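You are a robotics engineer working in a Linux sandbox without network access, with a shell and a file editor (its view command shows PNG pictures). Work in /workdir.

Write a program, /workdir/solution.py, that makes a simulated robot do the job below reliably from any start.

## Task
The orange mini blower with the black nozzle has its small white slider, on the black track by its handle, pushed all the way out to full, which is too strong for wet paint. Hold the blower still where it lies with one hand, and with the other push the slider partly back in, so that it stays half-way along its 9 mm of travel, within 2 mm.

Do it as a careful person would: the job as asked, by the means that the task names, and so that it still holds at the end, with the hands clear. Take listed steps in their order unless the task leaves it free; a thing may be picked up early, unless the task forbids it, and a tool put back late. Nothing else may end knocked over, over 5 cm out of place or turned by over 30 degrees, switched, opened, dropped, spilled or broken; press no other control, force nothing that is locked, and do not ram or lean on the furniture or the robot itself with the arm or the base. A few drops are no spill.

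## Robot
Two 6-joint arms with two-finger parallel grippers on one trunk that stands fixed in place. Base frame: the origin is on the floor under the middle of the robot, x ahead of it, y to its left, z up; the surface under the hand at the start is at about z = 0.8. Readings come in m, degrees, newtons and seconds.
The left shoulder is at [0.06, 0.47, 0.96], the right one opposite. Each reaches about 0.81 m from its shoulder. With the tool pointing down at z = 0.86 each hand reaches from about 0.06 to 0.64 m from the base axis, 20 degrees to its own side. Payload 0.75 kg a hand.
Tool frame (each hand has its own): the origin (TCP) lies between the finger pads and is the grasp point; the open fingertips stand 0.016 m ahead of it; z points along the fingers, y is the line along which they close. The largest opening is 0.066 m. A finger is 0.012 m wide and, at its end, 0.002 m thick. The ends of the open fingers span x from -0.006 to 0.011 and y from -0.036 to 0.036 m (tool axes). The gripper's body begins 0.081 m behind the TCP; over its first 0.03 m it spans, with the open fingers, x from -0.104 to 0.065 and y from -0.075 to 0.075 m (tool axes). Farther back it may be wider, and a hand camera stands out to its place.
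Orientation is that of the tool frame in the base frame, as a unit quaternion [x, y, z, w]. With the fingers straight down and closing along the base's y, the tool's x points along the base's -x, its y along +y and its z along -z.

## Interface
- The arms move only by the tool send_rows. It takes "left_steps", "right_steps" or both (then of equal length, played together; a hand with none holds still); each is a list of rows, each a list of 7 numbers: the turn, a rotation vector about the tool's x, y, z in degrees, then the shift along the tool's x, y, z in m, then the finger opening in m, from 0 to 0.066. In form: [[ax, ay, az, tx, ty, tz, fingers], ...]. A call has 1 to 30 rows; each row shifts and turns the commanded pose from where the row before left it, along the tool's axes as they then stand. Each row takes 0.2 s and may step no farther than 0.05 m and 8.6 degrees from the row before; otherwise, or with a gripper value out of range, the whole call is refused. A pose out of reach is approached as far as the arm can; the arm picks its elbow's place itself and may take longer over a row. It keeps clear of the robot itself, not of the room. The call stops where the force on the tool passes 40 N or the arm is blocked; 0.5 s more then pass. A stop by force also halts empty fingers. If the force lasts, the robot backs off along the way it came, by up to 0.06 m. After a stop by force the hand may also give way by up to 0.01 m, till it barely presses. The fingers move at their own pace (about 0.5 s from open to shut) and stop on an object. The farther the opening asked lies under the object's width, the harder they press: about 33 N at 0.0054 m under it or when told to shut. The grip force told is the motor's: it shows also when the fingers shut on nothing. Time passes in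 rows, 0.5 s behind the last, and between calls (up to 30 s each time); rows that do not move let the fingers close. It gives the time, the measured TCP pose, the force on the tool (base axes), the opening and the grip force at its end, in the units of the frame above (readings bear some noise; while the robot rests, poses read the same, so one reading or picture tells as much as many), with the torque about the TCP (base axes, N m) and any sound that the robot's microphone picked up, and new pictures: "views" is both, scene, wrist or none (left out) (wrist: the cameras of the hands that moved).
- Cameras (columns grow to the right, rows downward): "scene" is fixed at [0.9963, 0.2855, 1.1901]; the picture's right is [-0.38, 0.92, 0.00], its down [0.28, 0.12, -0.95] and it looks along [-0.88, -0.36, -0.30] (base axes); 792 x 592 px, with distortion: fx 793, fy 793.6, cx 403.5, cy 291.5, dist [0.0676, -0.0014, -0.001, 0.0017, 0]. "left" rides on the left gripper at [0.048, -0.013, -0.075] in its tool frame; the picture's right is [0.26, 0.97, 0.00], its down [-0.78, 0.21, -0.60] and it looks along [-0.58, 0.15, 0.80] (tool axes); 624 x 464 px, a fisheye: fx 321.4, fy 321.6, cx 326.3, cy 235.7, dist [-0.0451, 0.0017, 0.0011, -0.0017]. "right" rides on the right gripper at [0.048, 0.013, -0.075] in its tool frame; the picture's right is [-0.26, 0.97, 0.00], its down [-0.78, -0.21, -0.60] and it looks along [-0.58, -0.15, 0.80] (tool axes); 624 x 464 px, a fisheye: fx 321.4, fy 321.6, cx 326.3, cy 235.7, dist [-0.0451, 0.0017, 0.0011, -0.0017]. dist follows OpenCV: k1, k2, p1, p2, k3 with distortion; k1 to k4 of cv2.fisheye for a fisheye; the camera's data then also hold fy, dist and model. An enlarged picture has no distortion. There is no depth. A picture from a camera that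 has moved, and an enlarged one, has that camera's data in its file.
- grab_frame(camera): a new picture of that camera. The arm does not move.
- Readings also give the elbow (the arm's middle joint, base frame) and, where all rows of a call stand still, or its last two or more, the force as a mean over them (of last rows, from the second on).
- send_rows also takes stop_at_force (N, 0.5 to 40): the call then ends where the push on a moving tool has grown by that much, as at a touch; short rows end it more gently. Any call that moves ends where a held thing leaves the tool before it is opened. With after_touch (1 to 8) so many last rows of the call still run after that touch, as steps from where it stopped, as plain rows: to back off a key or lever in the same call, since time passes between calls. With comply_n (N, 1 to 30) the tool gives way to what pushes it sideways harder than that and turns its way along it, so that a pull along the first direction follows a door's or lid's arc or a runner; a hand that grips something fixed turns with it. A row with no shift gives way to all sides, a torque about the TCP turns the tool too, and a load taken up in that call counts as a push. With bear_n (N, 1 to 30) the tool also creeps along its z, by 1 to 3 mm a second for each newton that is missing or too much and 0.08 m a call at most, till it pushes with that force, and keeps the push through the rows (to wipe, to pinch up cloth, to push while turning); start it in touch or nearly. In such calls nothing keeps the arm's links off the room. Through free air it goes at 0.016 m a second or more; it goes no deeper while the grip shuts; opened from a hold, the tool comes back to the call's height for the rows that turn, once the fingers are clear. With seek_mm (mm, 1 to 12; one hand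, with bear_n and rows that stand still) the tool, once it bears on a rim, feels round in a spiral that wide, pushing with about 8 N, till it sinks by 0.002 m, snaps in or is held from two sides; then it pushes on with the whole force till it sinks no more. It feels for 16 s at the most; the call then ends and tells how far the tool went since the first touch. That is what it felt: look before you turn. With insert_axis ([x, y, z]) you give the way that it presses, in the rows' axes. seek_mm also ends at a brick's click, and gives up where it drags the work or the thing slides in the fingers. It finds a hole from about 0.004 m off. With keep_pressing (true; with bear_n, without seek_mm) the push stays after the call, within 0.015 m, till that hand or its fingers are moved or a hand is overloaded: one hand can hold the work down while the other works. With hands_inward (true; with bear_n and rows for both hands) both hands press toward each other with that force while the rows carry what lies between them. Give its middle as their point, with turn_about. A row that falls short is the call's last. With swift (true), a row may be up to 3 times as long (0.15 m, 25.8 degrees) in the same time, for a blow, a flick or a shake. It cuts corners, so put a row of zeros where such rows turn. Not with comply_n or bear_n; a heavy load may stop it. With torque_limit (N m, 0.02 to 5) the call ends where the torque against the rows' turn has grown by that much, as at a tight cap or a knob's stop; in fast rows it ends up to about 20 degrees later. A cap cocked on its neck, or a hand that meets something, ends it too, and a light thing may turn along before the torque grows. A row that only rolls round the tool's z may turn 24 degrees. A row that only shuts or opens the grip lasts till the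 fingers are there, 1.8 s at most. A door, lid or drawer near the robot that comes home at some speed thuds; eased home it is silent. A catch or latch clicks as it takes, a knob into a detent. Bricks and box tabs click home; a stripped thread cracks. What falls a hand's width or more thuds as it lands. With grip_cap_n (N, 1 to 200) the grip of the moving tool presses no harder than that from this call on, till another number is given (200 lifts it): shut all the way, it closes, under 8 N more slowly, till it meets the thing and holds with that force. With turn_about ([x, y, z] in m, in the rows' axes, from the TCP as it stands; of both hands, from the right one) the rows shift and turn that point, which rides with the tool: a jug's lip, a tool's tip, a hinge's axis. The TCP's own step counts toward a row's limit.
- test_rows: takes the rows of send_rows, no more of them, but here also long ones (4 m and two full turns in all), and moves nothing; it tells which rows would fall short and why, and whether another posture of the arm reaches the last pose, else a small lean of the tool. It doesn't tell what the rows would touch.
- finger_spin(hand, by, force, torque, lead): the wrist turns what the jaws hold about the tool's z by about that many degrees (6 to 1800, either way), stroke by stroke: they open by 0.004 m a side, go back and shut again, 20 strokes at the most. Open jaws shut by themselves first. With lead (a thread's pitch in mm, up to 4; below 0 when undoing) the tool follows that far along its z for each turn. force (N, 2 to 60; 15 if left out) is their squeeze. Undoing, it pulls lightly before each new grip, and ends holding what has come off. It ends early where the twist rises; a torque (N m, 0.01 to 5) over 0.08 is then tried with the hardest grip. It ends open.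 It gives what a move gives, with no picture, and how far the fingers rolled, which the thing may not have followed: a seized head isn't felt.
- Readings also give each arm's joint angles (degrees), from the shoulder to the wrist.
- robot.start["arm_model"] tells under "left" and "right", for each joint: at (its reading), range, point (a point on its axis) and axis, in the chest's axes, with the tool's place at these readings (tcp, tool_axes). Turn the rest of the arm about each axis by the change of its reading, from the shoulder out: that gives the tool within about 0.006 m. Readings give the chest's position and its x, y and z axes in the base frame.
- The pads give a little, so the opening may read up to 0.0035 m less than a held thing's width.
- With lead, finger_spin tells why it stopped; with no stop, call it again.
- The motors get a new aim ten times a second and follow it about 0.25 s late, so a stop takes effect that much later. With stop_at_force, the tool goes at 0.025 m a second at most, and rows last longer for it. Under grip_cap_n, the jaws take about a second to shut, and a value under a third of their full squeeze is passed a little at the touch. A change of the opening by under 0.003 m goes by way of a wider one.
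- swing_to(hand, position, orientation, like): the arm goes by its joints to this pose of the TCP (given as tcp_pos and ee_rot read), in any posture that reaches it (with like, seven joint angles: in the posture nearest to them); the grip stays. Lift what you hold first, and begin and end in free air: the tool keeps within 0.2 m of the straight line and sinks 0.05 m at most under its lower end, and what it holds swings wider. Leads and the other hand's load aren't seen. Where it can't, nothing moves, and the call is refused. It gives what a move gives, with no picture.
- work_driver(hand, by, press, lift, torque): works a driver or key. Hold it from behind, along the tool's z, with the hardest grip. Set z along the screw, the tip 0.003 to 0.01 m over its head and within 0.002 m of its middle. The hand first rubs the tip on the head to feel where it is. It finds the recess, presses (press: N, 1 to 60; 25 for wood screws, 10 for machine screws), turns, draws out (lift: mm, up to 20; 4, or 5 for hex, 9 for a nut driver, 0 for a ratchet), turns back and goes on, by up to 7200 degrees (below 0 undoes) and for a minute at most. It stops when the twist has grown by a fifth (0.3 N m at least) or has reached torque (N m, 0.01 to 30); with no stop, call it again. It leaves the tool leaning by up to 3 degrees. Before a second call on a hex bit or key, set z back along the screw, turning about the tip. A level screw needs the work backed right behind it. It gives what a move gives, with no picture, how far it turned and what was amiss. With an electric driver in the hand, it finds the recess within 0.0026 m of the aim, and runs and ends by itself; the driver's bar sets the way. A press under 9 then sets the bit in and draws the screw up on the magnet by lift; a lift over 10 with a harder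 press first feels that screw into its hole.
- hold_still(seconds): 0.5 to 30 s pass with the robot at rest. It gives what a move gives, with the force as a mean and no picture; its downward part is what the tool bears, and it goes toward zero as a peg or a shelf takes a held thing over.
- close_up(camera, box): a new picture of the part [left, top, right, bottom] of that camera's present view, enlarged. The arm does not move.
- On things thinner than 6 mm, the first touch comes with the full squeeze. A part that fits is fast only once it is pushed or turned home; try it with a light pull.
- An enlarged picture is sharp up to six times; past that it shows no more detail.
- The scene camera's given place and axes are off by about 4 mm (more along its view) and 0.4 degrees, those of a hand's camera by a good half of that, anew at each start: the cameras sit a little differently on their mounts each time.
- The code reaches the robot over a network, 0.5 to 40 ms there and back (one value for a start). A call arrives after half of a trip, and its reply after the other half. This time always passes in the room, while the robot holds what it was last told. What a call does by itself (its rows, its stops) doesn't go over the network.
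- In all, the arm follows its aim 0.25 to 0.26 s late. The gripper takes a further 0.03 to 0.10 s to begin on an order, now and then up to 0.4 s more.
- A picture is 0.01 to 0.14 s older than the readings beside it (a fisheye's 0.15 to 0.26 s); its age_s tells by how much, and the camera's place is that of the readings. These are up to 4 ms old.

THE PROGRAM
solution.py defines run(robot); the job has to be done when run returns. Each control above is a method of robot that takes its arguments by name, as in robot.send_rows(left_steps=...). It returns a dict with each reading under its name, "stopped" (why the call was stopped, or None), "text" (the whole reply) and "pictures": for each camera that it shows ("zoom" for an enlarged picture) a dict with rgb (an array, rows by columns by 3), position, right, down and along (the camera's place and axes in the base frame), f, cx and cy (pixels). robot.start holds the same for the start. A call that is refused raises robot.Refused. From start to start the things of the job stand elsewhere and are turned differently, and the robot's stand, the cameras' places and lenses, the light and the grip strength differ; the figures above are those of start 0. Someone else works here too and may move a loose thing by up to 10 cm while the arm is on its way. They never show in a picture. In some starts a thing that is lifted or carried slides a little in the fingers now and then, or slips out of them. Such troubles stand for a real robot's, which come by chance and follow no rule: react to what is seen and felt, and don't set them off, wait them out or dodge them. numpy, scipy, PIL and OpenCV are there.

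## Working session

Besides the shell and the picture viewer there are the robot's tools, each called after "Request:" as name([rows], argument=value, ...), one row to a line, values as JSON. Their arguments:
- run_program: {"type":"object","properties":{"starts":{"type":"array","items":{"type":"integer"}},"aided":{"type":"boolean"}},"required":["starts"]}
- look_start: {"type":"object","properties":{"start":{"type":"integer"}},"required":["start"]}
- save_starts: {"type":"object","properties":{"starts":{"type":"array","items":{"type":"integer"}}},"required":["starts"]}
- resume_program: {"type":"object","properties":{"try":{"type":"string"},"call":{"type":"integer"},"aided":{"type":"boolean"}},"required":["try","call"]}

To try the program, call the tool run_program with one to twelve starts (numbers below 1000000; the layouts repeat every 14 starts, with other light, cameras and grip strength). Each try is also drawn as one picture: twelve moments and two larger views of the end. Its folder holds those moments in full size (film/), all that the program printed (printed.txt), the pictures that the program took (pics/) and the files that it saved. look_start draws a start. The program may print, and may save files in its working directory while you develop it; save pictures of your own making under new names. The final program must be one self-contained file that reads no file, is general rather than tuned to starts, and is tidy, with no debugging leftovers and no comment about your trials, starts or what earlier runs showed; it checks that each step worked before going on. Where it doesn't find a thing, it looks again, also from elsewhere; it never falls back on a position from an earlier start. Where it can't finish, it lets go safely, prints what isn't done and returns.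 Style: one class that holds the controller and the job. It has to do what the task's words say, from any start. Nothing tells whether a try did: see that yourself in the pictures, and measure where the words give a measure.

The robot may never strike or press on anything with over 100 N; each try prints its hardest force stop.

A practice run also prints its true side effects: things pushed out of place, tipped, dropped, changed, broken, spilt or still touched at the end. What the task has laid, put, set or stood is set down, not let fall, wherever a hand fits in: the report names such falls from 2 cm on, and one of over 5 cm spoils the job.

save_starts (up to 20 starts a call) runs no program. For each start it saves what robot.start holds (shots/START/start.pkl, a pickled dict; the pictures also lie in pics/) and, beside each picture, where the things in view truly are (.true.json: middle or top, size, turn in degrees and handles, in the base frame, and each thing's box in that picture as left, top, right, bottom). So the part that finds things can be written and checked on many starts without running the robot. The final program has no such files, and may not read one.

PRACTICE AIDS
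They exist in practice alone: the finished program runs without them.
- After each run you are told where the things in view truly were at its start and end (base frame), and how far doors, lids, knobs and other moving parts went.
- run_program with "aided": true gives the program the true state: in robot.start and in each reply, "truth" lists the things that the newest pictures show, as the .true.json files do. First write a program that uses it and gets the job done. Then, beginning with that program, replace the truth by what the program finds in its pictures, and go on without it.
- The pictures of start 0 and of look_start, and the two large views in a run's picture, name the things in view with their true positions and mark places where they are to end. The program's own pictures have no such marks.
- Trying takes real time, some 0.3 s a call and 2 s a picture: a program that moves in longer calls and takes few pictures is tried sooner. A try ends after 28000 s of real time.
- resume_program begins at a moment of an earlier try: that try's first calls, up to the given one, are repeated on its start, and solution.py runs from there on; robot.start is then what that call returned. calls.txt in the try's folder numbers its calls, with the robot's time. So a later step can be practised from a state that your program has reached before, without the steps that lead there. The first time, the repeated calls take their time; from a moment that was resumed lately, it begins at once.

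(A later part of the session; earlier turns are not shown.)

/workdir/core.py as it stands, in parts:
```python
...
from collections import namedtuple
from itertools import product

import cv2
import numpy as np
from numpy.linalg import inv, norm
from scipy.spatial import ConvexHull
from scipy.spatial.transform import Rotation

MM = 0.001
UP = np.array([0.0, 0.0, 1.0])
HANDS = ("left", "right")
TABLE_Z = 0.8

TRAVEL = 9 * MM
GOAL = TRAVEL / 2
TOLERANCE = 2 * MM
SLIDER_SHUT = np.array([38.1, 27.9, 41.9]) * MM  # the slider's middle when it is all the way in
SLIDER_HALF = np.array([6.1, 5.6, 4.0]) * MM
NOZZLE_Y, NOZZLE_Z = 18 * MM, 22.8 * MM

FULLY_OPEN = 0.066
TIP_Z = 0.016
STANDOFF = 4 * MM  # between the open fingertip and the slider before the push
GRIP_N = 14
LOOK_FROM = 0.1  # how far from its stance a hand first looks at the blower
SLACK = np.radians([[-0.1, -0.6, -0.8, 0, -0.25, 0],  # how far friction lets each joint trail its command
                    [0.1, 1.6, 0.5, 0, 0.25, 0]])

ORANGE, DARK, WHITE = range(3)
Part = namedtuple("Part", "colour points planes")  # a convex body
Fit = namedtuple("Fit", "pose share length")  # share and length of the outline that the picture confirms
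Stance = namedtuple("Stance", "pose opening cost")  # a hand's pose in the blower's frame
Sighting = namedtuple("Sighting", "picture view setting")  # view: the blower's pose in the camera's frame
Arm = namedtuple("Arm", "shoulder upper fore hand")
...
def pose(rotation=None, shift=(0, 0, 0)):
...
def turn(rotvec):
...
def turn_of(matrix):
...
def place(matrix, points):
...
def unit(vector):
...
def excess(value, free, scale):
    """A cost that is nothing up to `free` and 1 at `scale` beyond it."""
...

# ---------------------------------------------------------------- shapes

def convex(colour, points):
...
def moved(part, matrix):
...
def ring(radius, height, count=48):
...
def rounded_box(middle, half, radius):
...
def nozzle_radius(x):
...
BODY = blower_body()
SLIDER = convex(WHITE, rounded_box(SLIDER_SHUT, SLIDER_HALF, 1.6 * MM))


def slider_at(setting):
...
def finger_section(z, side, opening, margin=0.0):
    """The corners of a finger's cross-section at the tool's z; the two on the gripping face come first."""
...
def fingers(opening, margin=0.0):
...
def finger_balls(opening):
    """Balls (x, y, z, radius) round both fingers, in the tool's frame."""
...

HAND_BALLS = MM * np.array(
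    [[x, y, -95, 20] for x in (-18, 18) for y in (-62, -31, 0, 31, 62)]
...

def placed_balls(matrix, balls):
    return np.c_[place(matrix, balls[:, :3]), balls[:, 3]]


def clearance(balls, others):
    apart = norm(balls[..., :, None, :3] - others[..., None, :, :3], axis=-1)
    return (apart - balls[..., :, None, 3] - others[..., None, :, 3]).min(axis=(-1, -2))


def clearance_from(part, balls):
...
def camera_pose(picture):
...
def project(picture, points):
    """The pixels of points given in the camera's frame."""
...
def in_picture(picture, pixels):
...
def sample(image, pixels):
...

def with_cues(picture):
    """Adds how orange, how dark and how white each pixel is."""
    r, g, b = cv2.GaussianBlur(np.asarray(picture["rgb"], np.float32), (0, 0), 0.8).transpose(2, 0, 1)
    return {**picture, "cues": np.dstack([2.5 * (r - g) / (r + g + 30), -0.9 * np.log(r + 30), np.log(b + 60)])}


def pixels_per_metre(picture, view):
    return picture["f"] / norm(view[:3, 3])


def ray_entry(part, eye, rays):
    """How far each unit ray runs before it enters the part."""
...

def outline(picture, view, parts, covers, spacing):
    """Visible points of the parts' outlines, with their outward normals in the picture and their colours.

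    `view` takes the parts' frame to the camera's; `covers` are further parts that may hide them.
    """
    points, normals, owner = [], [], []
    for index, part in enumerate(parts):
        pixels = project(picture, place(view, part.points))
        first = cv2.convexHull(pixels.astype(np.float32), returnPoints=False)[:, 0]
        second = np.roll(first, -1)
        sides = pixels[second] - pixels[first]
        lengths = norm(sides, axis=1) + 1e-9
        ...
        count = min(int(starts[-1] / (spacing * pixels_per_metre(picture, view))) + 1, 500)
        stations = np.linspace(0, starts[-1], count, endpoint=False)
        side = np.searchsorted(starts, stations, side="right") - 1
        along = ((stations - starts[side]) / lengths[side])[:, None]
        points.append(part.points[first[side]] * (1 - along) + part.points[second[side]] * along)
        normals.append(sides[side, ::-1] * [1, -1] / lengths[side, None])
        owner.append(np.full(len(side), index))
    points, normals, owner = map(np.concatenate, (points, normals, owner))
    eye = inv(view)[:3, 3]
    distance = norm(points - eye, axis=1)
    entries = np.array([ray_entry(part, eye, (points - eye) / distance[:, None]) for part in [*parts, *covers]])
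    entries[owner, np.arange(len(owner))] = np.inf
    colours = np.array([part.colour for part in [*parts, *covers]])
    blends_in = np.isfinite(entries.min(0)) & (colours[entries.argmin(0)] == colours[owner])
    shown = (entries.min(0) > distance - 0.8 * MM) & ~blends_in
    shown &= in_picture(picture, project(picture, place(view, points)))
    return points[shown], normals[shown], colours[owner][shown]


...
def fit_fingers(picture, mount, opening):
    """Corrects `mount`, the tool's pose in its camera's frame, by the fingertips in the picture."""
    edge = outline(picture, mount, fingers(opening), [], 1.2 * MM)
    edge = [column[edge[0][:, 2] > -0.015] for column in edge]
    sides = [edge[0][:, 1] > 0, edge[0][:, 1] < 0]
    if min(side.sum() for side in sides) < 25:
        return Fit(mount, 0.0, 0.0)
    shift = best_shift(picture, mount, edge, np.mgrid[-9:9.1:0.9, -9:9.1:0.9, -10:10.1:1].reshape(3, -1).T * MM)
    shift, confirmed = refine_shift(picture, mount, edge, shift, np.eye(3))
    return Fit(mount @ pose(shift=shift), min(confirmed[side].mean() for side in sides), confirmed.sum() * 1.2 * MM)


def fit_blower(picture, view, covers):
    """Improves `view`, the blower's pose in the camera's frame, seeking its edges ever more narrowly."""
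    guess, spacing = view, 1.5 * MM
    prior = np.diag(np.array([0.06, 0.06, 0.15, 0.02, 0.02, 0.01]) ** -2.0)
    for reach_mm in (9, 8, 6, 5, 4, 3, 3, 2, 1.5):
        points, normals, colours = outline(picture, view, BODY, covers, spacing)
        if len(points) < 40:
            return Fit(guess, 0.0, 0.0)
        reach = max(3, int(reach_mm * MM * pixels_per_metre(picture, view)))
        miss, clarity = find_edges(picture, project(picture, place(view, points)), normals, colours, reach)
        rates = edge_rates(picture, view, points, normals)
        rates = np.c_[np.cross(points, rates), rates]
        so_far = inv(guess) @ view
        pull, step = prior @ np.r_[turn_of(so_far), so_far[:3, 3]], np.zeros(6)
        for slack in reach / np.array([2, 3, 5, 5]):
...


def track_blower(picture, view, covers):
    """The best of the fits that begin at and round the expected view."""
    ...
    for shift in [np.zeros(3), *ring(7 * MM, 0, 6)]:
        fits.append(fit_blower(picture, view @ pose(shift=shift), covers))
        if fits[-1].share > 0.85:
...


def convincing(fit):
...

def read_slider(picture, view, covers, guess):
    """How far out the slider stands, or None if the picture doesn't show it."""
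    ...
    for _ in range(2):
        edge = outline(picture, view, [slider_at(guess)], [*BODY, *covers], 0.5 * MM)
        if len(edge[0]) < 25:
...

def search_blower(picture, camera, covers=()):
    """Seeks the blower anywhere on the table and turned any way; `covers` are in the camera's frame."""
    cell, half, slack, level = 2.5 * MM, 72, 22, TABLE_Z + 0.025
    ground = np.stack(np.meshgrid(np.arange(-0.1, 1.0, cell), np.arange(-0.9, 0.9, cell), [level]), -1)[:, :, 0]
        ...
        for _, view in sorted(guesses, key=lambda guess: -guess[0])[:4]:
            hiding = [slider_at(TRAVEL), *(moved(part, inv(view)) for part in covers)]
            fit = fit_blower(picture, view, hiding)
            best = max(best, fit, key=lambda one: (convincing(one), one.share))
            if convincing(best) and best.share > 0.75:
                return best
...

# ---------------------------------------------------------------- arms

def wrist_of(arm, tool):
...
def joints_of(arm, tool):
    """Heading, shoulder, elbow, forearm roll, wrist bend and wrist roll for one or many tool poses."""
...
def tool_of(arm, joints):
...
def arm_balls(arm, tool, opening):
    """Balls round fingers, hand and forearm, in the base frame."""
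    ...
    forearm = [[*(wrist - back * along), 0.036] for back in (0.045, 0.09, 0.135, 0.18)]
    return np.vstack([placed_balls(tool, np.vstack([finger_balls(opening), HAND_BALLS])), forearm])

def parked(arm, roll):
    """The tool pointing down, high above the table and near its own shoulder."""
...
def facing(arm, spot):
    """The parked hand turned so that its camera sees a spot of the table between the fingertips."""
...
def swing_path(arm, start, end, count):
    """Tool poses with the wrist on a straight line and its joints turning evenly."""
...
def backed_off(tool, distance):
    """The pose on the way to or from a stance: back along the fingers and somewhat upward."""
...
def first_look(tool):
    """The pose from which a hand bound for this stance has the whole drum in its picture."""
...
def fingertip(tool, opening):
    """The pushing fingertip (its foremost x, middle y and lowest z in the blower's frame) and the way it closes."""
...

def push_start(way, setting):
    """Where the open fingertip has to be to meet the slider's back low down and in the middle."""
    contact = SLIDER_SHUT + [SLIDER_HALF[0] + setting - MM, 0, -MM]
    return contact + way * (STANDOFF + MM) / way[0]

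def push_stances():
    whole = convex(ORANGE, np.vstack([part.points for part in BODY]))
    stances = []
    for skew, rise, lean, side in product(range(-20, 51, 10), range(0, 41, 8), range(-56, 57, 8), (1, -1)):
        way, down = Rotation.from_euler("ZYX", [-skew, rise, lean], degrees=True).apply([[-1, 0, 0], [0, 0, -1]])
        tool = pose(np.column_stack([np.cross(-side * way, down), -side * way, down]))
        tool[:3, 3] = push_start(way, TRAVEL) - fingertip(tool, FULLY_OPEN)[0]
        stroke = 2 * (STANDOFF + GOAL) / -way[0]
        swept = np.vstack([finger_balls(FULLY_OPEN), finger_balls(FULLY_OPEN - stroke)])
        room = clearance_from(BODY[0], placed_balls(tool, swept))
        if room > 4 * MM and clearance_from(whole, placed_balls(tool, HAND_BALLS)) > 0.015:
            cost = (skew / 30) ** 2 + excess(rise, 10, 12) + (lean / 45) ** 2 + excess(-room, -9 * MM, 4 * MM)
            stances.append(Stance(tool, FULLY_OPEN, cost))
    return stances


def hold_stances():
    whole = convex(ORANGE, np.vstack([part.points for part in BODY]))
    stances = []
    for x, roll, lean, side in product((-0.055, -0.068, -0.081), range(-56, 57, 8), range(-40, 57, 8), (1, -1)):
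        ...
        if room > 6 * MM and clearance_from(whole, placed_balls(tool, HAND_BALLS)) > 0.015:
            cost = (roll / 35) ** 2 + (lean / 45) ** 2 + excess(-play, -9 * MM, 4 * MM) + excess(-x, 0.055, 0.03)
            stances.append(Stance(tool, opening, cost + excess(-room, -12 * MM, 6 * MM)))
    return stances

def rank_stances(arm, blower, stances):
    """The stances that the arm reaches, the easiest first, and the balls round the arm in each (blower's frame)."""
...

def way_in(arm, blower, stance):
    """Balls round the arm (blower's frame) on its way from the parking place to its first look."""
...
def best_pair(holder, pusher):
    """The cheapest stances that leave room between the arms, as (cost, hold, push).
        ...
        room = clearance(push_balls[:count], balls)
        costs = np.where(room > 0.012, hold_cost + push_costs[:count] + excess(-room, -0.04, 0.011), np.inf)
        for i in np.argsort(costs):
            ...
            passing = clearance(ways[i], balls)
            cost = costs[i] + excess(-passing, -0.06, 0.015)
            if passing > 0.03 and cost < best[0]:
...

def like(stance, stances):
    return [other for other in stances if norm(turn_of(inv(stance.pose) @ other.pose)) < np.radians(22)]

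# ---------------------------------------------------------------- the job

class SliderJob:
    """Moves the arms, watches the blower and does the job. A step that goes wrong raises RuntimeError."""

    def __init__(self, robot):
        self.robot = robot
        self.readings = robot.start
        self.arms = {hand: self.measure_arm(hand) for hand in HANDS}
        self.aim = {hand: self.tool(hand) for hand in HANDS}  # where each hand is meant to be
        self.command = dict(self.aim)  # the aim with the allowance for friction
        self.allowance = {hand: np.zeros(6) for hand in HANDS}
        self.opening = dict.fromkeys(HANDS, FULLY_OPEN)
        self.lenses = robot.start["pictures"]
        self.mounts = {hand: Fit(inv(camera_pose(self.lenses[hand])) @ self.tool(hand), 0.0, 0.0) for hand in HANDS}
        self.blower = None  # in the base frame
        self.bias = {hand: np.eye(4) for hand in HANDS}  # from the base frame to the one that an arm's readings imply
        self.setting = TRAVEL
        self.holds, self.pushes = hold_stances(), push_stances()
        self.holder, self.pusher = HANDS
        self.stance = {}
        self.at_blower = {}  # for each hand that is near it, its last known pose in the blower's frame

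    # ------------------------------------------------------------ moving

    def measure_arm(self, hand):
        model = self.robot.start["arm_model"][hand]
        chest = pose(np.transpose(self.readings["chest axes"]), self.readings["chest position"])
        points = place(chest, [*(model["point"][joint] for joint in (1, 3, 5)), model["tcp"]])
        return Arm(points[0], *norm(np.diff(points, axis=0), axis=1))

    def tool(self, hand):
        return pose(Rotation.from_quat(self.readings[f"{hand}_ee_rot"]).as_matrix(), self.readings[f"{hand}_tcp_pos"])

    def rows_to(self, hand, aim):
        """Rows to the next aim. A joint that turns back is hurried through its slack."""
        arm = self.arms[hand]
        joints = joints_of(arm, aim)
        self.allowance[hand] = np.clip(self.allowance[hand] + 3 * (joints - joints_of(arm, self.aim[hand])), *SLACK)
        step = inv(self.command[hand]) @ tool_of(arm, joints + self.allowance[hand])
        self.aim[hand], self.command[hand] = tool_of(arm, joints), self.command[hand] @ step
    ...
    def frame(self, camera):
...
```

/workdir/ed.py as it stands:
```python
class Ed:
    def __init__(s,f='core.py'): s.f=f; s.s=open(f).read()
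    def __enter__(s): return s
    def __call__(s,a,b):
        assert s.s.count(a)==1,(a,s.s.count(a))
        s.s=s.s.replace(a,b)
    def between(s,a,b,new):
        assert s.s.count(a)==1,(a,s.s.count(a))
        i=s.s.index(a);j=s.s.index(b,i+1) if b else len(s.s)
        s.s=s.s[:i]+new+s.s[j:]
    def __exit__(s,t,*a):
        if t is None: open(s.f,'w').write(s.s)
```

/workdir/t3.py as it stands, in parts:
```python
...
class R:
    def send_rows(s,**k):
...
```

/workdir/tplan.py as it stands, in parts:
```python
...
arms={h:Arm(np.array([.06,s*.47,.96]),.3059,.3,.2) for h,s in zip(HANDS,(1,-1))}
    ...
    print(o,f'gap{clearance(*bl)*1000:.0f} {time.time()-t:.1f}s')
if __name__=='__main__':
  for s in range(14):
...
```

View /workdir/v/a.png

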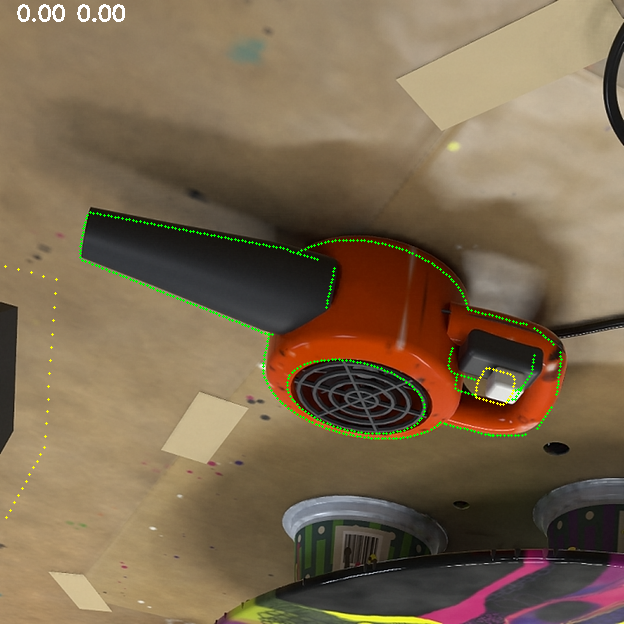

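```bash
cd /workdir && python3 - <<'E'
from ed import Ed
with Ed() as rep:
    rep('''from itertools import product
''','''from itertools import product
from statistics import median_high
''')
    rep('from scipy.spatial import ConvexHull\n','from scipy.spatial import ConvexHull, KDTree\n')
    rep.between('TABLE_Z = 0.8','ORANGE, DARK','''TABLE_Z = 0.8
TABLE_SPOTS = [(0.4, 0.0), (0.4, -0.2), (0.4, 0.2), (0.6, 0.0)]  # where the hands look when they search

TRAVEL = 9 * MM
GOAL = TRAVEL / 2
TOLERANCE = 2 * MM
SLIDER_SHUT = np.array([38.1, 27.9, 41.9]) * MM  # the slider's middle when it is all the way in
SLIDER_HALF = np.array([6.1, 5.6, 4.0]) * MM
NOZZLE_Y, NOZZLE_Z = 18 * MM, 22.8 * MM

ATTEMPTS = 6
FULLY_OPEN = 0.066
TIP_Z = 0.016
GRIP_N = 12
LOOK_FROM = 0.1  # how far from its stance a hand first looks at the blower
STANDOFF = 4 * MM  # between the open fingertip and the slider before the push
NUDGE = 1.5 * MM  # the most that the slider is pushed between two looks
SLACK = np.radians([[-0.1, -0.6, -0.8, 0, -0.3, 0],  # how far friction lets each joint trail its command
                    [0.1, 1.6, 0.5, 0, 0.25, 0]])
SAG = np.radians([0, 0.4, 0.35, 0, -0.3, 0])  # how far each joint trails when it doesn't creep either way

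''')
    rep('''SLIDER = convex(WHITE, rounded_box(SLIDER_SHUT, SLIDER_HALF, 1.6 * MM))
''','''HULL = convex(ORANGE, np.vstack([part.points for part in BODY]))
SLIDER = convex(WHITE, rounded_box(SLIDER_SHUT, SLIDER_HALF, 1.6 * MM))
SLIDER_SWEEP = convex(WHITE, np.vstack([SLIDER.points, SLIDER.points + [TRAVEL, 0, 0]]))
''')
    rep('''def clearance(balls, others):''','''def hand_balls(tool, opening):
    return placed_balls(tool, np.vstack([finger_balls(opening), HAND_BALLS]))


def clearance(balls, others):''')
    rep('''np.vstack([placed_balls(tool, np.vstack([finger_balls(opening), HAND_BALLS])), forearm])''','''np.vstack([hand_balls(tool, opening), forearm])''')
    rep.between('def with_cues(picture):','def pixels_per_metre','''def prepared(picture, covers=()):
    """Adds how orange, dark and white each pixel is, and the parts (camera's frame) that hide things in it."""
    r, g, b = cv2.GaussianBlur(np.asarray(picture["rgb"], np.float32), (0, 0), 0.8).transpose(2, 0, 1)
    cues = np.dstack([2.5 * (r - g) / (r + g + 30), -0.9 * np.log(r + 30), np.log(b + 60)])
    return {**picture, "cues": cues, "covers": covers}


''')
    rep('def outline(picture, view, parts, covers, spacing):','def outline(picture, view, parts, others, spacing):')
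    rep('`covers` are further parts that may hide them.','`others` are further parts that may hide them.')
    rep('''    eye = inv(view)[:3, 3]
    distance = norm(points - eye, axis=1)
    entries = np.array([ray_entry(part, eye, (points - eye) / distance[:, None]) for part in [*parts, *covers]])''','''    eye = inv(view)[:3, 3]
    distance = norm(points - eye, axis=1)
    bodies = [*parts, *others, *(moved(cover, inv(view)) for cover in picture["covers"])]
    entries = np.array([ray_entry(body, eye, (points - eye) / distance[:, None]) for body in bodies])''')
    rep('''[part.colour for part in [*parts, *covers]]''','''[body.colour for body in bodies]''')
    rep('''edge = outline(picture, mount, fingers(opening), [], 1.2 * MM)''','''edge = outline({**picture, "covers": []}, mount, fingers(opening), [], 1.2 * MM)''')
    rep('def fit_blower(picture, view, covers):','def fit_blower(picture, view):')
    rep('outline(picture, view, BODY, covers, spacing)','outline(picture, view, BODY, [SLIDER_SWEEP], spacing)')
    rep('def track_blower(picture, view, covers):','def track_blower(picture, view):')
    rep('view @ pose(shift=shift), covers))','view @ pose(shift=shift)))')
    rep('def read_slider(picture, view, covers, guess):','def read_slider(picture, view, guess):')
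    rep('[slider_at(guess)], [*BODY, *covers], 0.5 * MM)','[slider_at(guess)], BODY, 0.5 * MM)')
    rep('''def search_blower(picture, camera, covers=()):
    """Seeks the blower anywhere on the table and turned any way; `covers` are in the camera's frame."""
''','''def search_blower(picture):
    """Seeks the blower anywhere on the table and turned any way."""
    camera = camera_pose(picture)
''')
    rep('''            hiding = [slider_at(TRAVEL), *(moved(part, inv(view)) for part in covers)]
            fit = fit_blower(picture, view, hiding)
            best = max(best, fit, key=lambda one: (convincing(one), one.share))
            if convincing(best) and best.share > 0.75:''','''            best = max(best, fit_blower(picture, view), key=lambda fit: (convincing(fit), fit.share))
            if convincing(best) and best.share > 0.8:''')
    rep('''# ---------------------------------------------------------------- arms
''','''def bare_table(picture, view):
    """The pixels that show the blower, the table's colour as it is round the blower, or only specks and leads."""
    light = np.log(cv2.medianBlur(np.asarray(picture["rgb"], np.uint8), 5) + np.float32(6))
    tint = light @ np.float32([[1, 0, 0], [-1, -1, 0.17], [0, 1, 0]])
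    around = project(picture, place(view, np.vstack([ring(radius, 0) for radius in (0.09, 0.11, 0.13)])))
    bare = np.uint8(norm(tint - np.median(sample(tint, around[None])[0], axis=0), axis=2) < 0.19)
    for part in [*BODY, SLIDER_SWEEP]:
        cv2.fillConvexPoly(bare, cv2.convexHull(np.int32(project(picture, place(view, part.points)))), 1)
    speck = 2 * int(7 * MM * pixels_per_metre(picture, view)) + 1
    bare = cv2.morphologyEx(bare, cv2.MORPH_OPEN, np.ones((5, 5)))
    return cv2.morphologyEx(bare, cv2.MORPH_CLOSE, cv2.getStructuringElement(cv2.MORPH_ELLIPSE, (speck, speck)))


def find_clutter(sightings):
    """The low places round the blower (in its frame) through which no camera sees the table."""
    places = np.mgrid[-0.27:0.25:0.007, -0.25:0.27:0.007, 0.008:0.09:0.007].reshape(3, -1).T
    for picture, view, _ in sightings:
        pixels = project(picture, place(view, places))
        free = in_picture(picture, pixels)
        columns, rows = pixels[free].round().astype(int).T
        free[free] = bare_table(picture, view)[rows, columns]
        places = places[~free]
    return KDTree(places)


# ---------------------------------------------------------------- arms
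''')
    rep('''def push_start(way, setting):
    """Where the open fingertip has to be to meet the slider's back low down and in the middle."""
    contact = SLIDER_SHUT + [SLIDER_HALF[0] + setting - MM, 0, -MM]''','''def push_start(way):
    """Where the open fingertip has to be to meet the middle of the slider's back."""
    contact = SLIDER_SHUT + [SLIDER_HALF[0] + TRAVEL - MM, 0, -0.5 * MM]''')
    rep.between('def push_stances():','def hold_stances','''def push_stances():
    """Ways to stand behind the slider, the cheaper the straighter they push and the better they show it."""
    stances = []
    for skew, rise, lean, side in product(range(-20, 51, 10), range(0, 41, 8), range(-56, 57, 8), (1, -1)):
        way, down = Rotation.from_euler("ZYX", [-skew, rise, lean], degrees=True).apply([[-1, 0, 0], [0, 0, -1]])
        tool = pose(np.column_stack([np.cross(-side * way, down), -side * way, down]))
        tool[:3, 3] = push_start(way) - fingertip(tool, FULLY_OPEN)[0]
        stroke = 2 * (STANDOFF + GOAL) / -way[0]
        swept = np.vstack([finger_balls(FULLY_OPEN), finger_balls(FULLY_OPEN - stroke)])
        room = clearance_from(BODY[0], placed_balls(tool, swept))
        sight = np.degrees(np.arcsin(unit(place(tool, CAMERA_BALL[:3]) - SLIDER_SHUT)[2]))
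        if room > 4 * MM and clearance_from(HULL, placed_balls(tool, HAND_BALLS)) > 0.015:
            cost = (skew / 30) ** 2 + excess(rise, 10, 12) + (lean / 45) ** 2
            stances.append(Stance(tool, FULLY_OPEN, cost + lack(room, 9 * MM, 4 * MM) + lack(sight, 35, 7)))
    return stances


''')
    rep('''def hold_stances():
    whole = convex(ORANGE, np.vstack([part.points for part in BODY]))
''','''def hold_stances():
    """Ways to stand astride the nozzle, the cheaper the more upright and the nearer to the drum."""
''')
    rep('''clearance_from(whole, placed''','''clearance_from(HULL, placed''')
    rep('excess(-play, -9 * MM, 4 * MM)','lack(play, 9 * MM, 4 * MM)')
    rep('excess(-room, -12 * MM, 6 * MM)','lack(room, 12 * MM, 6 * MM)')
    rep('excess(-room, -0.04, 0.011)','lack(room, 0.04, 0.011)')
    rep('excess(-passing, -0.06, 0.015)','lack(passing, 0.06, 0.015)')
    rep('''# ---------------------------------------------------------------- shapes
''','''def lack(value, enough, scale):
    return excess(enough, value, scale)


# ---------------------------------------------------------------- shapes
''')
    rep.between('HAND_BALLS = MM','def placed_balls','''CAMERA_BALL = MM * np.array([48, 0, -86, 26])
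HAND_BALLS = np.vstack([CAMERA_BALL, MM * np.array(
    [[x, y, -95, 20] for x in (-18, 18) for y in (-62, -31, 0, 31, 62)]
    + [[-85, -12, -116, 32], [-85, 12, -116, 32], [-48, 0, -128, 30]]
    + [[0, 0, -130, 38], [0, 0, -165, 33], [0, 0, -200, 36]])])


''')
    rep.between('def rank_stances','def way_in','''def crowding(stance, clutter):
    """What it costs that the hand comes near other things or the table, in its stance or on the way down."""
    balls = np.vstack([hand_balls(backed_off(stance.pose, way), stance.opening) for way in (0, 0.025, 0.05)])
    room = (clutter.query(balls[:, :3], distance_upper_bound=0.07)[0] - balls[:, 3]).min()
    body = placed_balls(stance.pose, HAND_BALLS)
    return lack(max(room, -5 * MM), 0.025, 0.009) + lack((body[:, 2] - body[:, 3]).min(), 0.05, 0.008)


def alike(one, other):
    step = inv(one) @ other
    return np.trace(step[:3, :3]) > 1 + 2 * np.cos(np.radians(22)) and norm(step[:3, 3]) < 0.03


def rank_stances(arm, blower, stances):
    """The stances that the arm reaches, the easiest first, and the balls round the arm in each (blower's frame)."""
    tools = blower @ np.array([stance.pose for stance in stances])
    spare = arm.upper + arm.fore - norm(wrist_of(arm, tools) - arm.shoulder, axis=1)
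    twist, bend, roll = np.abs(np.degrees(joints_of(arm, tools)[:, 3:])).T
    costs = ([stance.cost for stance in stances] + lack(spare, 0.05, 0.018) + excess(twist, 60, 30)
             + lack(bend, 35, 12) + excess(bend, 105, 8) + excess(roll, 145, 12))
    reached = (spare > 0.008) & (twist < 120) & (bend > 14) & (bend < 120) & (roll < 165) & (costs < 30)
    ranked = [i for i in np.argsort(costs) if reached[i]][:400]
    balls = [placed_balls(inv(blower), arm_balls(arm, tools[i], stances[i].opening)) for i in ranked]
    return costs[ranked], [stances[i] for i in ranked], np.float32(balls)


''')
    rep.between('def like(stance, stances):',None,'''# ---------------------------------------------------------------- the job

class SliderJob:
    """Moves the arms, watches the blower and does the job. A step that goes wrong raises RuntimeError."""

    def __init__(self, robot):
        self.robot = robot
        self.readings = robot.start
        self.arms = {hand: self.measure_arm(hand) for hand in HANDS}
        self.aim = {hand: self.tool(hand) for hand in HANDS}  # where each hand is meant to be
        self.command = dict(self.aim)  # the aim with the allowance for friction
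        self.allowance = dict.fromkeys(HANDS, np.zeros(6))
        self.opening = dict.fromkeys(HANDS, FULLY_OPEN)
        self.lenses = robot.start["pictures"]
        self.mount = {hand: inv(camera_pose(self.lenses[hand])) @ self.tool(hand) for hand in HANDS}
        self.calibrated = set()
        self.blower = None  # its pose in the base frame
        self.blower_for = {}  # the same as each arm's readings have it
        self.setting = TRAVEL
        self.holds, self.pushes = [], []
        self.holder, self.pusher = HANDS
        self.stance = {}
        self.at_blower = {}  # for each hand that is near the blower, its last known pose in the blower's frame
        self.failures = []  # the stances (base frame) in which something went wrong

    # ------------------------------------------------------------ moving

    def measure_arm(self, hand):
        model = self.robot.start["arm_model"][hand]
        chest = pose(np.transpose(self.readings["chest axes"]), self.readings["chest position"])
        points = place(chest, [*(model["point"][joint] for joint in (1, 3, 5)), model["tcp"]])
        return Arm(points[0], *norm(np.diff(points, axis=0), axis=1))

    def tool(self, hand):
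        return pose(Rotation.from_quat(self.readings[f"{hand}_ee_rot"]).as_matrix(), self.readings[f"{hand}_tcp_pos"])

    def width(self, hand):
        return self.readings[f"{hand}_opening"]

    def rows_to(self, hand, aim):
        """Rows to the next aim. A joint that turns back is hurried through its slack."""
        arm = self.arms[hand]
        joints = joints_of(arm, aim)
        self.allowance[hand] = np.clip(self.allowance[hand] + 3 * (joints - joints_of(arm, self.aim[hand])), *SLACK)
        step = inv(self.command[hand]) @ tool_of(arm, joints + self.allowance[hand])
        self.aim[hand], self.command[hand] = tool_of(arm, joints), self.command[hand] @ step
        count = int(max(norm(step[:3, 3]) / 0.045, np.degrees(norm(turn_of(step))) / 8)) + 1
        swing, shift = turn_of(step) / count, step[:3, 3] / count
        return [[*np.degrees(swing), *turn(-i * swing) @ shift, self.opening[hand]] for i in range(count)]

    def send(self, hand, rows, **options):
        for first in range(0, len(rows), 30):
            steps = {f"{hand}_steps": np.array(rows[first:first + 30], float).tolist()}
            try:
                self.readings = self.robot.send_rows(**steps, **options)
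                stopped = self.readings["stopped"]
            except self.robot.Refused as refusal:
                stopped = refusal
            if stopped:
                self.aim[hand] = self.command[hand] = self.tool(hand)
                self.allowance[hand] = np.zeros(6)
                raise RuntimeError(f"the {hand} hand was stopped ({stopped})")

    def follow(self, hand, path):
        rows = [row for aim in path for row in self.rows_to(hand, aim)]
        self.send(hand, rows + [[0] * 6 + [self.opening[hand]]] * 2)

    def swing(self, hand, target):
        arm, start = self.arms[hand], self.aim[hand]
        turning = np.abs(joints_of(arm, target) - joints_of(arm, start)).max()
        count = int(max(norm(target[:3, 3] - start[:3, 3]) / 0.025, np.degrees(turning) / 7)) + 1
        self.follow(hand, swing_path(arm, start, target, count))

    def glide(self, hand, step, pace=8 * MM):
        """Moves straight by `step`, given in the tool's frame."""
        count = int(max(norm(step[:3, 3]) / pace, np.degrees(norm(turn_of(step))) / 3)) + 1
        parts = np.linspace(0, 1, count + 1)[1:]
        self.follow(hand, [self.aim[hand] @ pose(turn(part * turn_of(step)), part * step[:3, 3]) for part in parts])

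    def relax(self, hand):
        """Takes the strain off the joints, so that the hand stays where it is and doesn't creep on."""
        self.aim[hand], self.allowance[hand] = self.tool(hand), SAG
        self.follow(hand, [self.aim[hand]])

    def set_fingers(self, hand, opening):
        """Opens or closes the fingers slowly."""
        count = int(abs(opening - self.opening[hand]) / (6 * MM)) + 1
        widths = np.clip([*np.linspace(self.opening[hand], opening, count + 1)[1:], opening], 0, FULLY_OPEN)
        self.opening[hand] = widths[-1]
        self.send(hand, [[0] * 6 + [width] for width in widths])

    def park(self, hand, roll=None):
        arm = self.arms[hand]
        self.swing(hand, parked(arm, joints_of(arm, self.aim[hand])[5] if roll is None else roll))

    def back_away(self, hand):
        """Eases a grip before it opens, and draws the hand back the way it came."""
        if self.opening[hand] == 0:
            self.opening[hand] = self.width(hand)
            for play in (0, 3.5 * MM):
                self.set_fingers(hand, self.opening[hand] + play)
        self.set_fingers(hand, self.stance[hand].opening)
        now = inv(self.blower_for[hand]) @ self.tool(hand)
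        above = now[2, 3] - self.stance[hand].pose[2, 3]
        self.glide(hand, inv(now) @ backed_off(now, max(LOOK_FROM - above, 0)))
        del self.at_blower[hand]

    def clear_hands(self):
        for hand in (self.pusher, self.holder):
            if hand in self.at_blower:
                self.back_away(hand)
            self.opening[hand] = FULLY_OPEN
            self.park(hand)

    # ------------------------------------------------------------ looking

    def covers(self, camera):
        """The fingers that may be in a camera's way, in its frame."""
        if camera not in HANDS:
            return []
        tools = {camera: self.mount[camera]}
        if camera == self.pusher and camera in self.at_blower:
            tools[self.holder] = self.mount[camera] @ inv(self.at_blower[camera]) @ self.at_blower[self.holder]
        return [moved(finger, tool) for hand, tool in tools.items() for finger in fingers(self.width(hand), MM)]

    def close_up(self, camera, points):
        """An enlarged picture round points given in the camera's frame."""
        size = np.array(self.lenses[camera]["rgb"].shape[1::-1])
        pixels = project(self.lenses[camera], points)
        first = np.clip(pixels.min(0) - 15, 0, size - 80)
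        last = np.clip(pixels.max(0) + 15, first + 80, size)
        box = [int(edge) for edge in (*first, *last)]
        return prepared(self.robot.close_up(camera=camera, box=box)["pictures"]["zoom"], self.covers(camera))

    def calibrate(self, hand):
        """Finds how the hand's camera sits to its fingertips, which have to stand out against the table."""
        ends = np.vstack([finger_section(z, side, FULLY_OPEN, 3 * MM) for z in (TIP_Z, -0.005) for side in (1, -1)])
        for spot in TABLE_SPOTS:
            self.swing(hand, facing(self.arms[hand], spot))
            fit = fit_fingers(self.close_up(hand, place(self.mount[hand], ends)), self.mount[hand], self.width(hand))
            if fit.share > 0.6:
                self.mount[hand] = fit.pose
                self.calibrated.add(hand)
                return
        raise RuntimeError(f"the {hand} hand's camera can't make out its fingertips")

    def search(self, camera):
        """A sighting of the blower anywhere in that camera's picture, or None."""
        picture = prepared(self.robot.grab_frame(camera=camera)["pictures"][camera], self.covers(camera))
        rough = search_blower(picture).pose
        if rough is None:
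            return None
        zoom = self.close_up(camera, place(rough, HULL.points))
        fit = track_blower(zoom, rough)
        return Sighting(picture, fit.pose, read_slider(zoom, fit.pose, self.setting)) if convincing(fit) else None

    def survey(self):
        """Finds the blower and reads its slider with all three cameras; gives their sightings."""
        sightings = list(filter(None, [self.search("scene")]))
        for hand in HANDS:
            if hand not in self.calibrated:
                self.calibrate(hand)
            for spot in [lying_pose(sightings[0])[:2, 3]] if sightings else TABLE_SPOTS:
                self.swing(hand, facing(self.arms[hand], spot))
                sighting = self.search(hand)
                if sighting:
                    sightings.append(sighting)
                    break
        if not sightings:
            raise RuntimeError("no camera shows the blower")
        self.blower = lying_pose(sightings[0])
        self.blower_for = dict.fromkeys(HANDS, self.blower)
        self.setting = median_high([self.setting, *(one.setting for one in sightings if one.setting is not None)])
        return sightings

    def look(self, hand):
        """Finds where a hand near the blower stands to it; gives the picture and the view."""
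        self.at_blower[hand] = inv(self.blower_for[hand]) @ self.tool(hand)
        view = self.mount[hand] @ inv(self.at_blower[hand])
        wanted = [BODY[0], BODY[2]] if hand == self.holder else [BODY[1], *BODY[3:]]
        picture = self.close_up(hand, place(view, np.vstack([part.points for part in wanted])))
        fit = track_blower(picture, view)
        if not convincing(fit):
            raise RuntimeError(f"the blower isn't where the {hand} hand last saw it")
        self.at_blower[hand] = inv(fit.pose) @ self.mount[hand]
        self.blower_for[hand] = self.tool(hand) @ inv(self.at_blower[hand])
        return picture, fit.pose

    # ------------------------------------------------------------ planning

    def weigh_stances(self, clutter):
        """Lists all stances, the dearer the nearer they come to other things or to one that has failed."""
        failed = [inv(self.blower) @ tool for tool in self.failures]
        self.holds, self.pushes = (
            [one._replace(cost=one.cost + crowding(one, clutter) + 2 * sum(alike(one.pose, tool) for tool in failed))
             for one in stances] for stances in (hold_stances(), push_stances()))

    def plan(self, roles, holds, pushes):
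        """Chooses which hand holds and which pushes, and how each stands."""
        plans = [(*best_pair((self.arms[holder], self.blower_for[holder], holds),
                             (self.arms[pusher], self.blower_for[pusher], pushes)), holder, pusher)
                 for holder, pusher in roles]
        _, hold, push, holder, pusher = min(plans, key=lambda plan: plan[0])
        if hold is None:
            raise RuntimeError("the two hands can't both reach the blower")
        self.holder, self.pusher, self.stance = holder, pusher, {holder: hold, pusher: push}

    def near_stance(self, hand, stances):
        return [stance for stance in stances if alike(stance.pose, self.stance[hand].pose)]

    # ------------------------------------------------------------ the steps

    def get_ready(self, hand):
        """Parks a hand with its wrist rolled as its stance needs it."""
        self.park(hand, joints_of(self.arms[hand], self.blower @ first_look(self.stance[hand].pose))[5])

    def arrive(self, hand):
        """Brings a hand to where it sees the blower, and learns how far that arm's readings are off."""
        self.get_ready(hand)
        self.at_blower[hand] = first_look(self.stance[hand].pose)
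        self.swing(hand, self.blower @ self.at_blower[hand])
        sighting = self.search(hand)
        if sighting is None:
            raise RuntimeError(f"the {hand} hand doesn't see the blower")
        seen = self.tool(hand) @ inv(self.mount[hand]) @ sighting.view
        change = inv(self.blower) @ seen
        if norm(change[:3, 3]) > 0.035 or norm(turn_of(change)) > np.radians(14):
            raise RuntimeError("the blower has been moved")
        self.blower_for[hand], self.at_blower[hand] = seen, inv(seen) @ self.tool(hand)

    def close_in(self, hand, miss_of, limits):
        """Comes down to the stance in stages, then corrects till the miss lies within the limits."""
        for distance in (0.05, 0.022, 0.008):
            self.glide(hand, inv(self.at_blower[hand]) @ backed_off(self.stance[hand].pose, distance))
            self.look(hand)
        for _ in range(14):
            miss, correction = miss_of(self.at_blower[hand])
            if (np.abs(miss) < limits).all():
                self.relax(hand)
                return
            self.glide(hand, pose(shift=0.7 * correction @ self.at_blower[hand][:3, :3]), pace=3 * MM)
            self.look(hand)
        raise RuntimeError(f"the {hand} hand didn't settle at its place")

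    def nozzle_miss(self, tool):
        """How far the holding hand is off along its own axes, and the same along the blower's."""
        correction = self.stance[self.holder].pose[:3, 3] - tool[:3, 3]
        return correction @ tool[:3, :3], correction

    @staticmethod
    def slider_miss(tool):
        """How far the open fingertip is off along the track and where it would meet the slider, and the correction."""
        tip, way = fingertip(tool, FULLY_OPEN)
        correction = push_start(way) - tip
        return np.r_[correction[0], (correction - way * correction[0] / way[0])[1:]], correction

    def take_hold(self):
        hand = self.holder
        self.get_ready(self.pusher)
        self.arrive(hand)
        self.plan([(hand, self.pusher)], self.near_stance(hand, self.holds), self.pushes)
        self.opening[hand] = self.stance[hand].opening
        self.close_in(hand, self.nozzle_miss, np.array([3, 1.3, 2]) * MM)
        self.set_fingers(hand, self.nozzle_width() + 4 * MM)
        self.opening[hand] = 0
        self.send(hand, [[0] * 7] * 5, grip_cap_n=GRIP_N)
        self.look(hand)
        self.check_hold()

    def nozzle_width(self):
        return 2 * nozzle_radius(self.at_blower[self.holder][0, 3])

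    def check_hold(self):
        if abs(self.width(self.holder) - self.nozzle_width()) > 7 * MM:
            raise RuntimeError("the nozzle isn't between the fingers")

    def reach_slider(self):
        hand = self.pusher
        held = self.stance[self.holder]._replace(pose=self.at_blower[self.holder])
        self.arrive(hand)
        self.plan([(self.holder, hand)], [held], self.near_stance(hand, self.pushes))
        self.close_in(hand, self.slider_miss, np.array([2.5, 2, 1.3]) * MM)

    def push_slider(self):
        """Closes the finger little by little, and reads the slider after each step."""
        hand = self.pusher
        for _ in range(12):
            setting = read_slider(*self.look(hand), self.setting)
            if setting is None:
                raise RuntimeError("the slider can't be made out")
            self.setting = setting
            if setting < GOAL + 0.5 * MM:
                return
            self.check_hold()
            tip, way = fingertip(self.at_blower[hand], self.width(hand))
            gap = tip[0] - SLIDER_SHUT[0] - SLIDER_HALF[0] - setting
            if gap < -3 * MM:
                raise RuntimeError("the fingertip has missed the slider")
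            self.set_fingers(hand, self.opening[hand] + 2 * (max(gap, 0) + min(setting - GOAL, NUDGE)) / way[0])
        raise RuntimeError("the slider doesn't follow the finger")

    def run(self):
        for attempts_left in range(ATTEMPTS, -1, -1):
            try:
                self.clear_hands()
                sightings = self.survey()
                if self.setting < GOAL + 0.7 * TOLERANCE or not attempts_left:
                    break
                self.weigh_stances(find_clutter(sightings))
                self.plan([HANDS, HANDS[::-1]], self.holds, self.pushes)
                self.take_hold()
                self.reach_slider()
                self.push_slider()
            except (RuntimeError, self.robot.Refused) as trouble:
                print(f"Trouble: {trouble}.")
                self.failures += [self.blower @ self.stance[hand].pose for hand in list(self.at_blower)[-1:]]
        verdict = "Done" if abs(self.setting - GOAL) < TOLERANCE else "Not done"
        print(f"{verdict}: the slider is {self.setting / MM:.1f} mm out; half-way is {GOAL / MM:.1f} mm.")
        for hand in self.at_blower:
            print(f"Not done: the {hand} hand couldn't be drawn clear.")


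def run(robot):
    SliderJob(robot).run()
''')
    rep('''def bare_table(picture, view):''','''def lying_pose(sighting):
    """The blower's pose in the base frame, flat on the table."""
    seen = camera_pose(sighting.picture) @ sighting.view
    return pose(turn(np.arctan2(seen[1, 0], seen[0, 0]) * UP), [*seen[:2, 3], TABLE_Z])


def bare_table(picture, view):''')
E
cat > dev.py <<'E'


# ---- development logging
import pickle,time
_L=[];_F=[]
def _log(*a): _L.append(' '.join(str(x) for x in a))
_tb=track_blower
def _plain(p): return {**{k:v for k,v in p.items() if k!='cues'},'covers':[tuple(c) for c in p['covers']]}
def track_blower(picture,view):
    f=_tb(picture,view);_F.append((_plain(picture),view,tuple(f)));return f
_rs=read_slider
def read_slider(p,v,g):
    s=_rs(p,v,g);_log('   slider',s and round(s*1000,2));return s
_r=lambda v:np.round(np.array(v)*1000,1)
_e=lambda T:np.round(Rotation.from_matrix(T[:3,:3]).as_euler('ZYX',degrees=True),1)
np.set_printoptions(suppress=True)
class Dev(SliderJob):
    def look(s,hand):
        exp=inv(s.blower_for[hand])@s.tool(hand)
        try: out=super().look(hand)
        except RuntimeError: _log('LOOKFAIL',len(_F)-1,_F[-1][2][1:]);raise
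        now=s.at_blower[hand];m=(s.nozzle_miss if hand==s.holder else s.slider_miss)(now)[0];f=Fit(*_F[-1][2])
        tip=fingertip(now,s.width(hand))[0][0]-SLIDER_SHUT[0]-SLIDER_HALF[0]
        _log(f"{s.readings['time_s']:5.1f} #{len(_F)-1} {hand[0]} miss",_r(m),f'jump {norm(exp[:3,3]-now[:3,3])*1000:.1f} q {f.share:.2f} {f.length:.2f} g',_r([s.opening[hand],s.width(hand)]),s.readings[hand+'_finger_force'],'B',_e(s.blower_for[hand]),*(('H',_r(s.tool(s.holder)[:3,3]),'tip',_r(tip)) if hand==s.pusher else ('H',_r(s.tool(hand)[:3,3]))))
        return out
    def search(s,c):
        n=len(_F);o=super().search(c);_log('search',c,bool(o),*((f'#{n} q {_F[-1][2][1]:.2f} {_F[-1][2][2]:.2f}',) if len(_F)>n else ()),*((_r(lying_pose(o)[:2,3]),_e(lying_pose(o))[0]) if o else ()));return o
    def survey(s):
        o=super().survey()
        if not hasattr(s,'sv'): s.sv=1;pickle.dump([(_plain(x.picture),x.view,x.setting) for x in o],open('survey.pkl','wb'))
        return o
    def plan(s,*a):
        super().plan(*a);h=s.stance[s.holder];w=fingertip(s.stance[s.pusher].pose,.066)[1]
        _log(f'plan hold {s.holder} x{h.pose[0,3]*1000:.0f} roll{np.degrees(np.arcsin(abs(h.pose[2,1]))):.0f} g{h.opening*1000:.0f} skew{np.degrees(np.arctan2(w[1],-w[0])):.0f} rise{np.degrees(np.arcsin(w[2])):.0f} tilts',[round(np.degrees(np.arccos(-s.stance[k].pose[2,2]))) for k in(s.holder,s.pusher)])
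    def calibrate(s,hand):
        m=s.mount[hand];super().calibrate(hand);_log('cal',hand,_r((inv(m)@s.mount[hand])[:3,3]))
def _dump():
    open('log.txt','w').write('\n'.join(_L)+'\n');pickle.dump(_F,open('fits.pkl','wb'))
def run(robot):
    try: Dev(robot).run()
    finally: _dump()
E
cat > showfits.py <<'E'
import sys,pickle,numpy as np,cv2
from core import *
def prep(p): return prepared(p,[Part(*c) for c in p.get('covers',[])])
def load(d):
    out=[]
    for x in pickle.load(open(f'{d}/fits.pkl','rb')):
        if len(x)==4: x=({**x[0],'covers':[tuple(moved(Part(*c),x[1])) for c in x[2][1:]]},x[1],x[3])
        out.append((x[0],x[1],Fit(*x[2])))
    return out
def draw(p,v,f,k=''):
    p=prep(p);im=np.ascontiguousarray(np.asarray(p['rgb'])[...,::-1]).copy()
    s=read_slider(p,f.pose,TRAVEL)
    for view,parts,o,col in((v,BODY,[],(255,120,0)),(f.pose,BODY,[SLIDER_SWEEP],(0,255,0)),(f.pose,[slider_at(s or TRAVEL)],BODY,(255,0,255))):
        pts=outline(p,view,parts,o,1.5*MM)[0]
        if len(pts):
            for q in project(p,place(view,pts)): cv2.circle(im,tuple(int(round(x)) for x in q),1,col,-1)
    cv2.putText(im,f'{k} {f.share:.2f} {f.length:.2f} s={s and round(s*1000,1)}',(5,20),0,.7,(255,255,255),2)
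    return im
def mont(ims,cols=3,W=480,H=480):
    out=np.zeros((-(-len(ims)//cols)*H,cols*W,3),np.uint8)
    for i,im in enumerate(ims):
        s=min(W/im.shape[1],H/im.shape[0]);im=cv2.resize(im,None,fx=s,fy=s,interpolation=cv2.INTER_AREA)[:H,:W]
        out[i//cols*H:i//cols*H+im.shape[0],i%cols*W:i%cols*W+im.shape[1]]=im
    return out
if __name__=='__main__':
    F=load(sys.argv[1]);idx=[int(a) for a in sys.argv[2:]] or range(len(F))
    cv2.imwrite('v/fits.png',mont([draw(*F[i],i) for i in idx],min(3,len(idx)) if len(idx)!=4 else 2))
E
cat > t4.py <<'E'
import pickle,json
from showfits import *
def ld(f,c=()):
    p=json.load(open(f+'.json'));p['rgb']=cv2.imread(f+'.png')[...,::-1];return prepared(p,c)
class R: pass
r=R(); r.start=pickle.load(open('shots/17/start.pkl','rb'));j=SliderJob(r)
d='runs/009_start17/pics/'
m=fit_fingers(ld(d+'007_zoom'),j.mount['left'],.066).pose
cov=[moved(f,m) for f in fingers(.066,.001)]
p=ld(d+'010_left',cov);z=ld(d+'011_zoom',cov)
ro=search_blower(p);f=track_blower(z,ro.pose);print(ro[1:],f[1:],read_slider(z,f.pose,TRAVEL))
E
python3 t4.py; cat tplan.py | head -40
```

```text
(np.float64(0.8954545454545455), np.float64(0.591)) (np.float64(0.9728601252609603), np.float64(0.6990000000000001)) 0.009134957242283042
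from core import *
import pickle,json,time,sys
t=time.time();H=hold_stances();P=push_stances();print(len(H),len(P),time.time()-t)
arms={h:Arm(np.array([.06,s*.47,.96]),.3059,.3,.2) for h,s in zip(HANDS,(1,-1))}
def obstacles(s):
    seen={}
    for k in(s,s+14):
      for c in ['scene','left','right']:
        try:
            for o in json.load(open(f'shots/{k}/pics/000_{c}.true.json'))['things']: seen[o['name']]=o
        except FileNotFoundError: pass
    d=np.array(seen['mouth tube']['centre'][:2])-[.621,.072];pts=[]
    for (x,y),sx,sy,a in(((.622,-.268),.387,.25,-105),((.595,.255),.1,.1,0),((.585,.385),.1,.1,0)):
        for k in np.linspace(.1,1,12): pts.append(place(pose(turn([0,0,np.radians(a)]),[x+d[0],y+d[1],.866]),ring(k,0,80)*[sx/2,sy/2,1]))
    pts=np.vstack(pts);return np.c_[pts,np.zeros(len(pts))]
def show(B,O,tag):
    t=time.time()
    c,hold,push,a,b=min([(*best_pair(arms[a],arms[b],B,H,P),a,b) for a,b in(HANDS,HANDS[::-1])],key=lambda x:x[0])
    if hold is None: return print(tag,'none')
    o=f'{tag} c={c:4.1f} hold {a[0]} x{hold.pose[0,3]*1000:.0f} roll{np.degrees(np.arcsin(abs(hold.pose[2,1]))):.0f} g{hold.opening*1000:.0f}'
    w=fingertip(push.pose,.066)[1];o+=f' skew{np.degrees(np.arctan2(w[1],-w[0])):.0f} rise{np.degrees(np.arcsin(w[2])):.0f}';bl=[]
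    for h,st in((a,hold),(b,push)):
        T=B@st.pose;q=np.degrees(joints_of(arms[h],T));bl.append(arm_balls(arms[h],T,st.opening));body=bl[-1][16:]
        o+=f' | tilt{np.degrees(np.arccos(-T[2,2])):.0f} r{norm(wrist_of(arms[h],T)-arms[h].shoulder):.3f} {q[3:].round().astype(int)} low{(body[:,2]-body[:,3]).min()*1000-800:.0f} obs{clearance(bl[-1],O)*1000:.0f}'
    print(o,f'gap{clearance(*bl)*1000:.0f} {time.time()-t:.1f}s')
if __name__=='__main__':
  for s in range(14):
    b=[o for o in json.load(open(f'shots/{s}/pics/000_scene.true.json'))['things'] if o['name']=='mini blower'][0]
    B=pose(turn([0,0,np.radians(b['yaw'])]),[*b['centre'][:2],.8])@pose(None,[.011,0,0])
    show(B,obstacles(s),f'{s:2d}')
```

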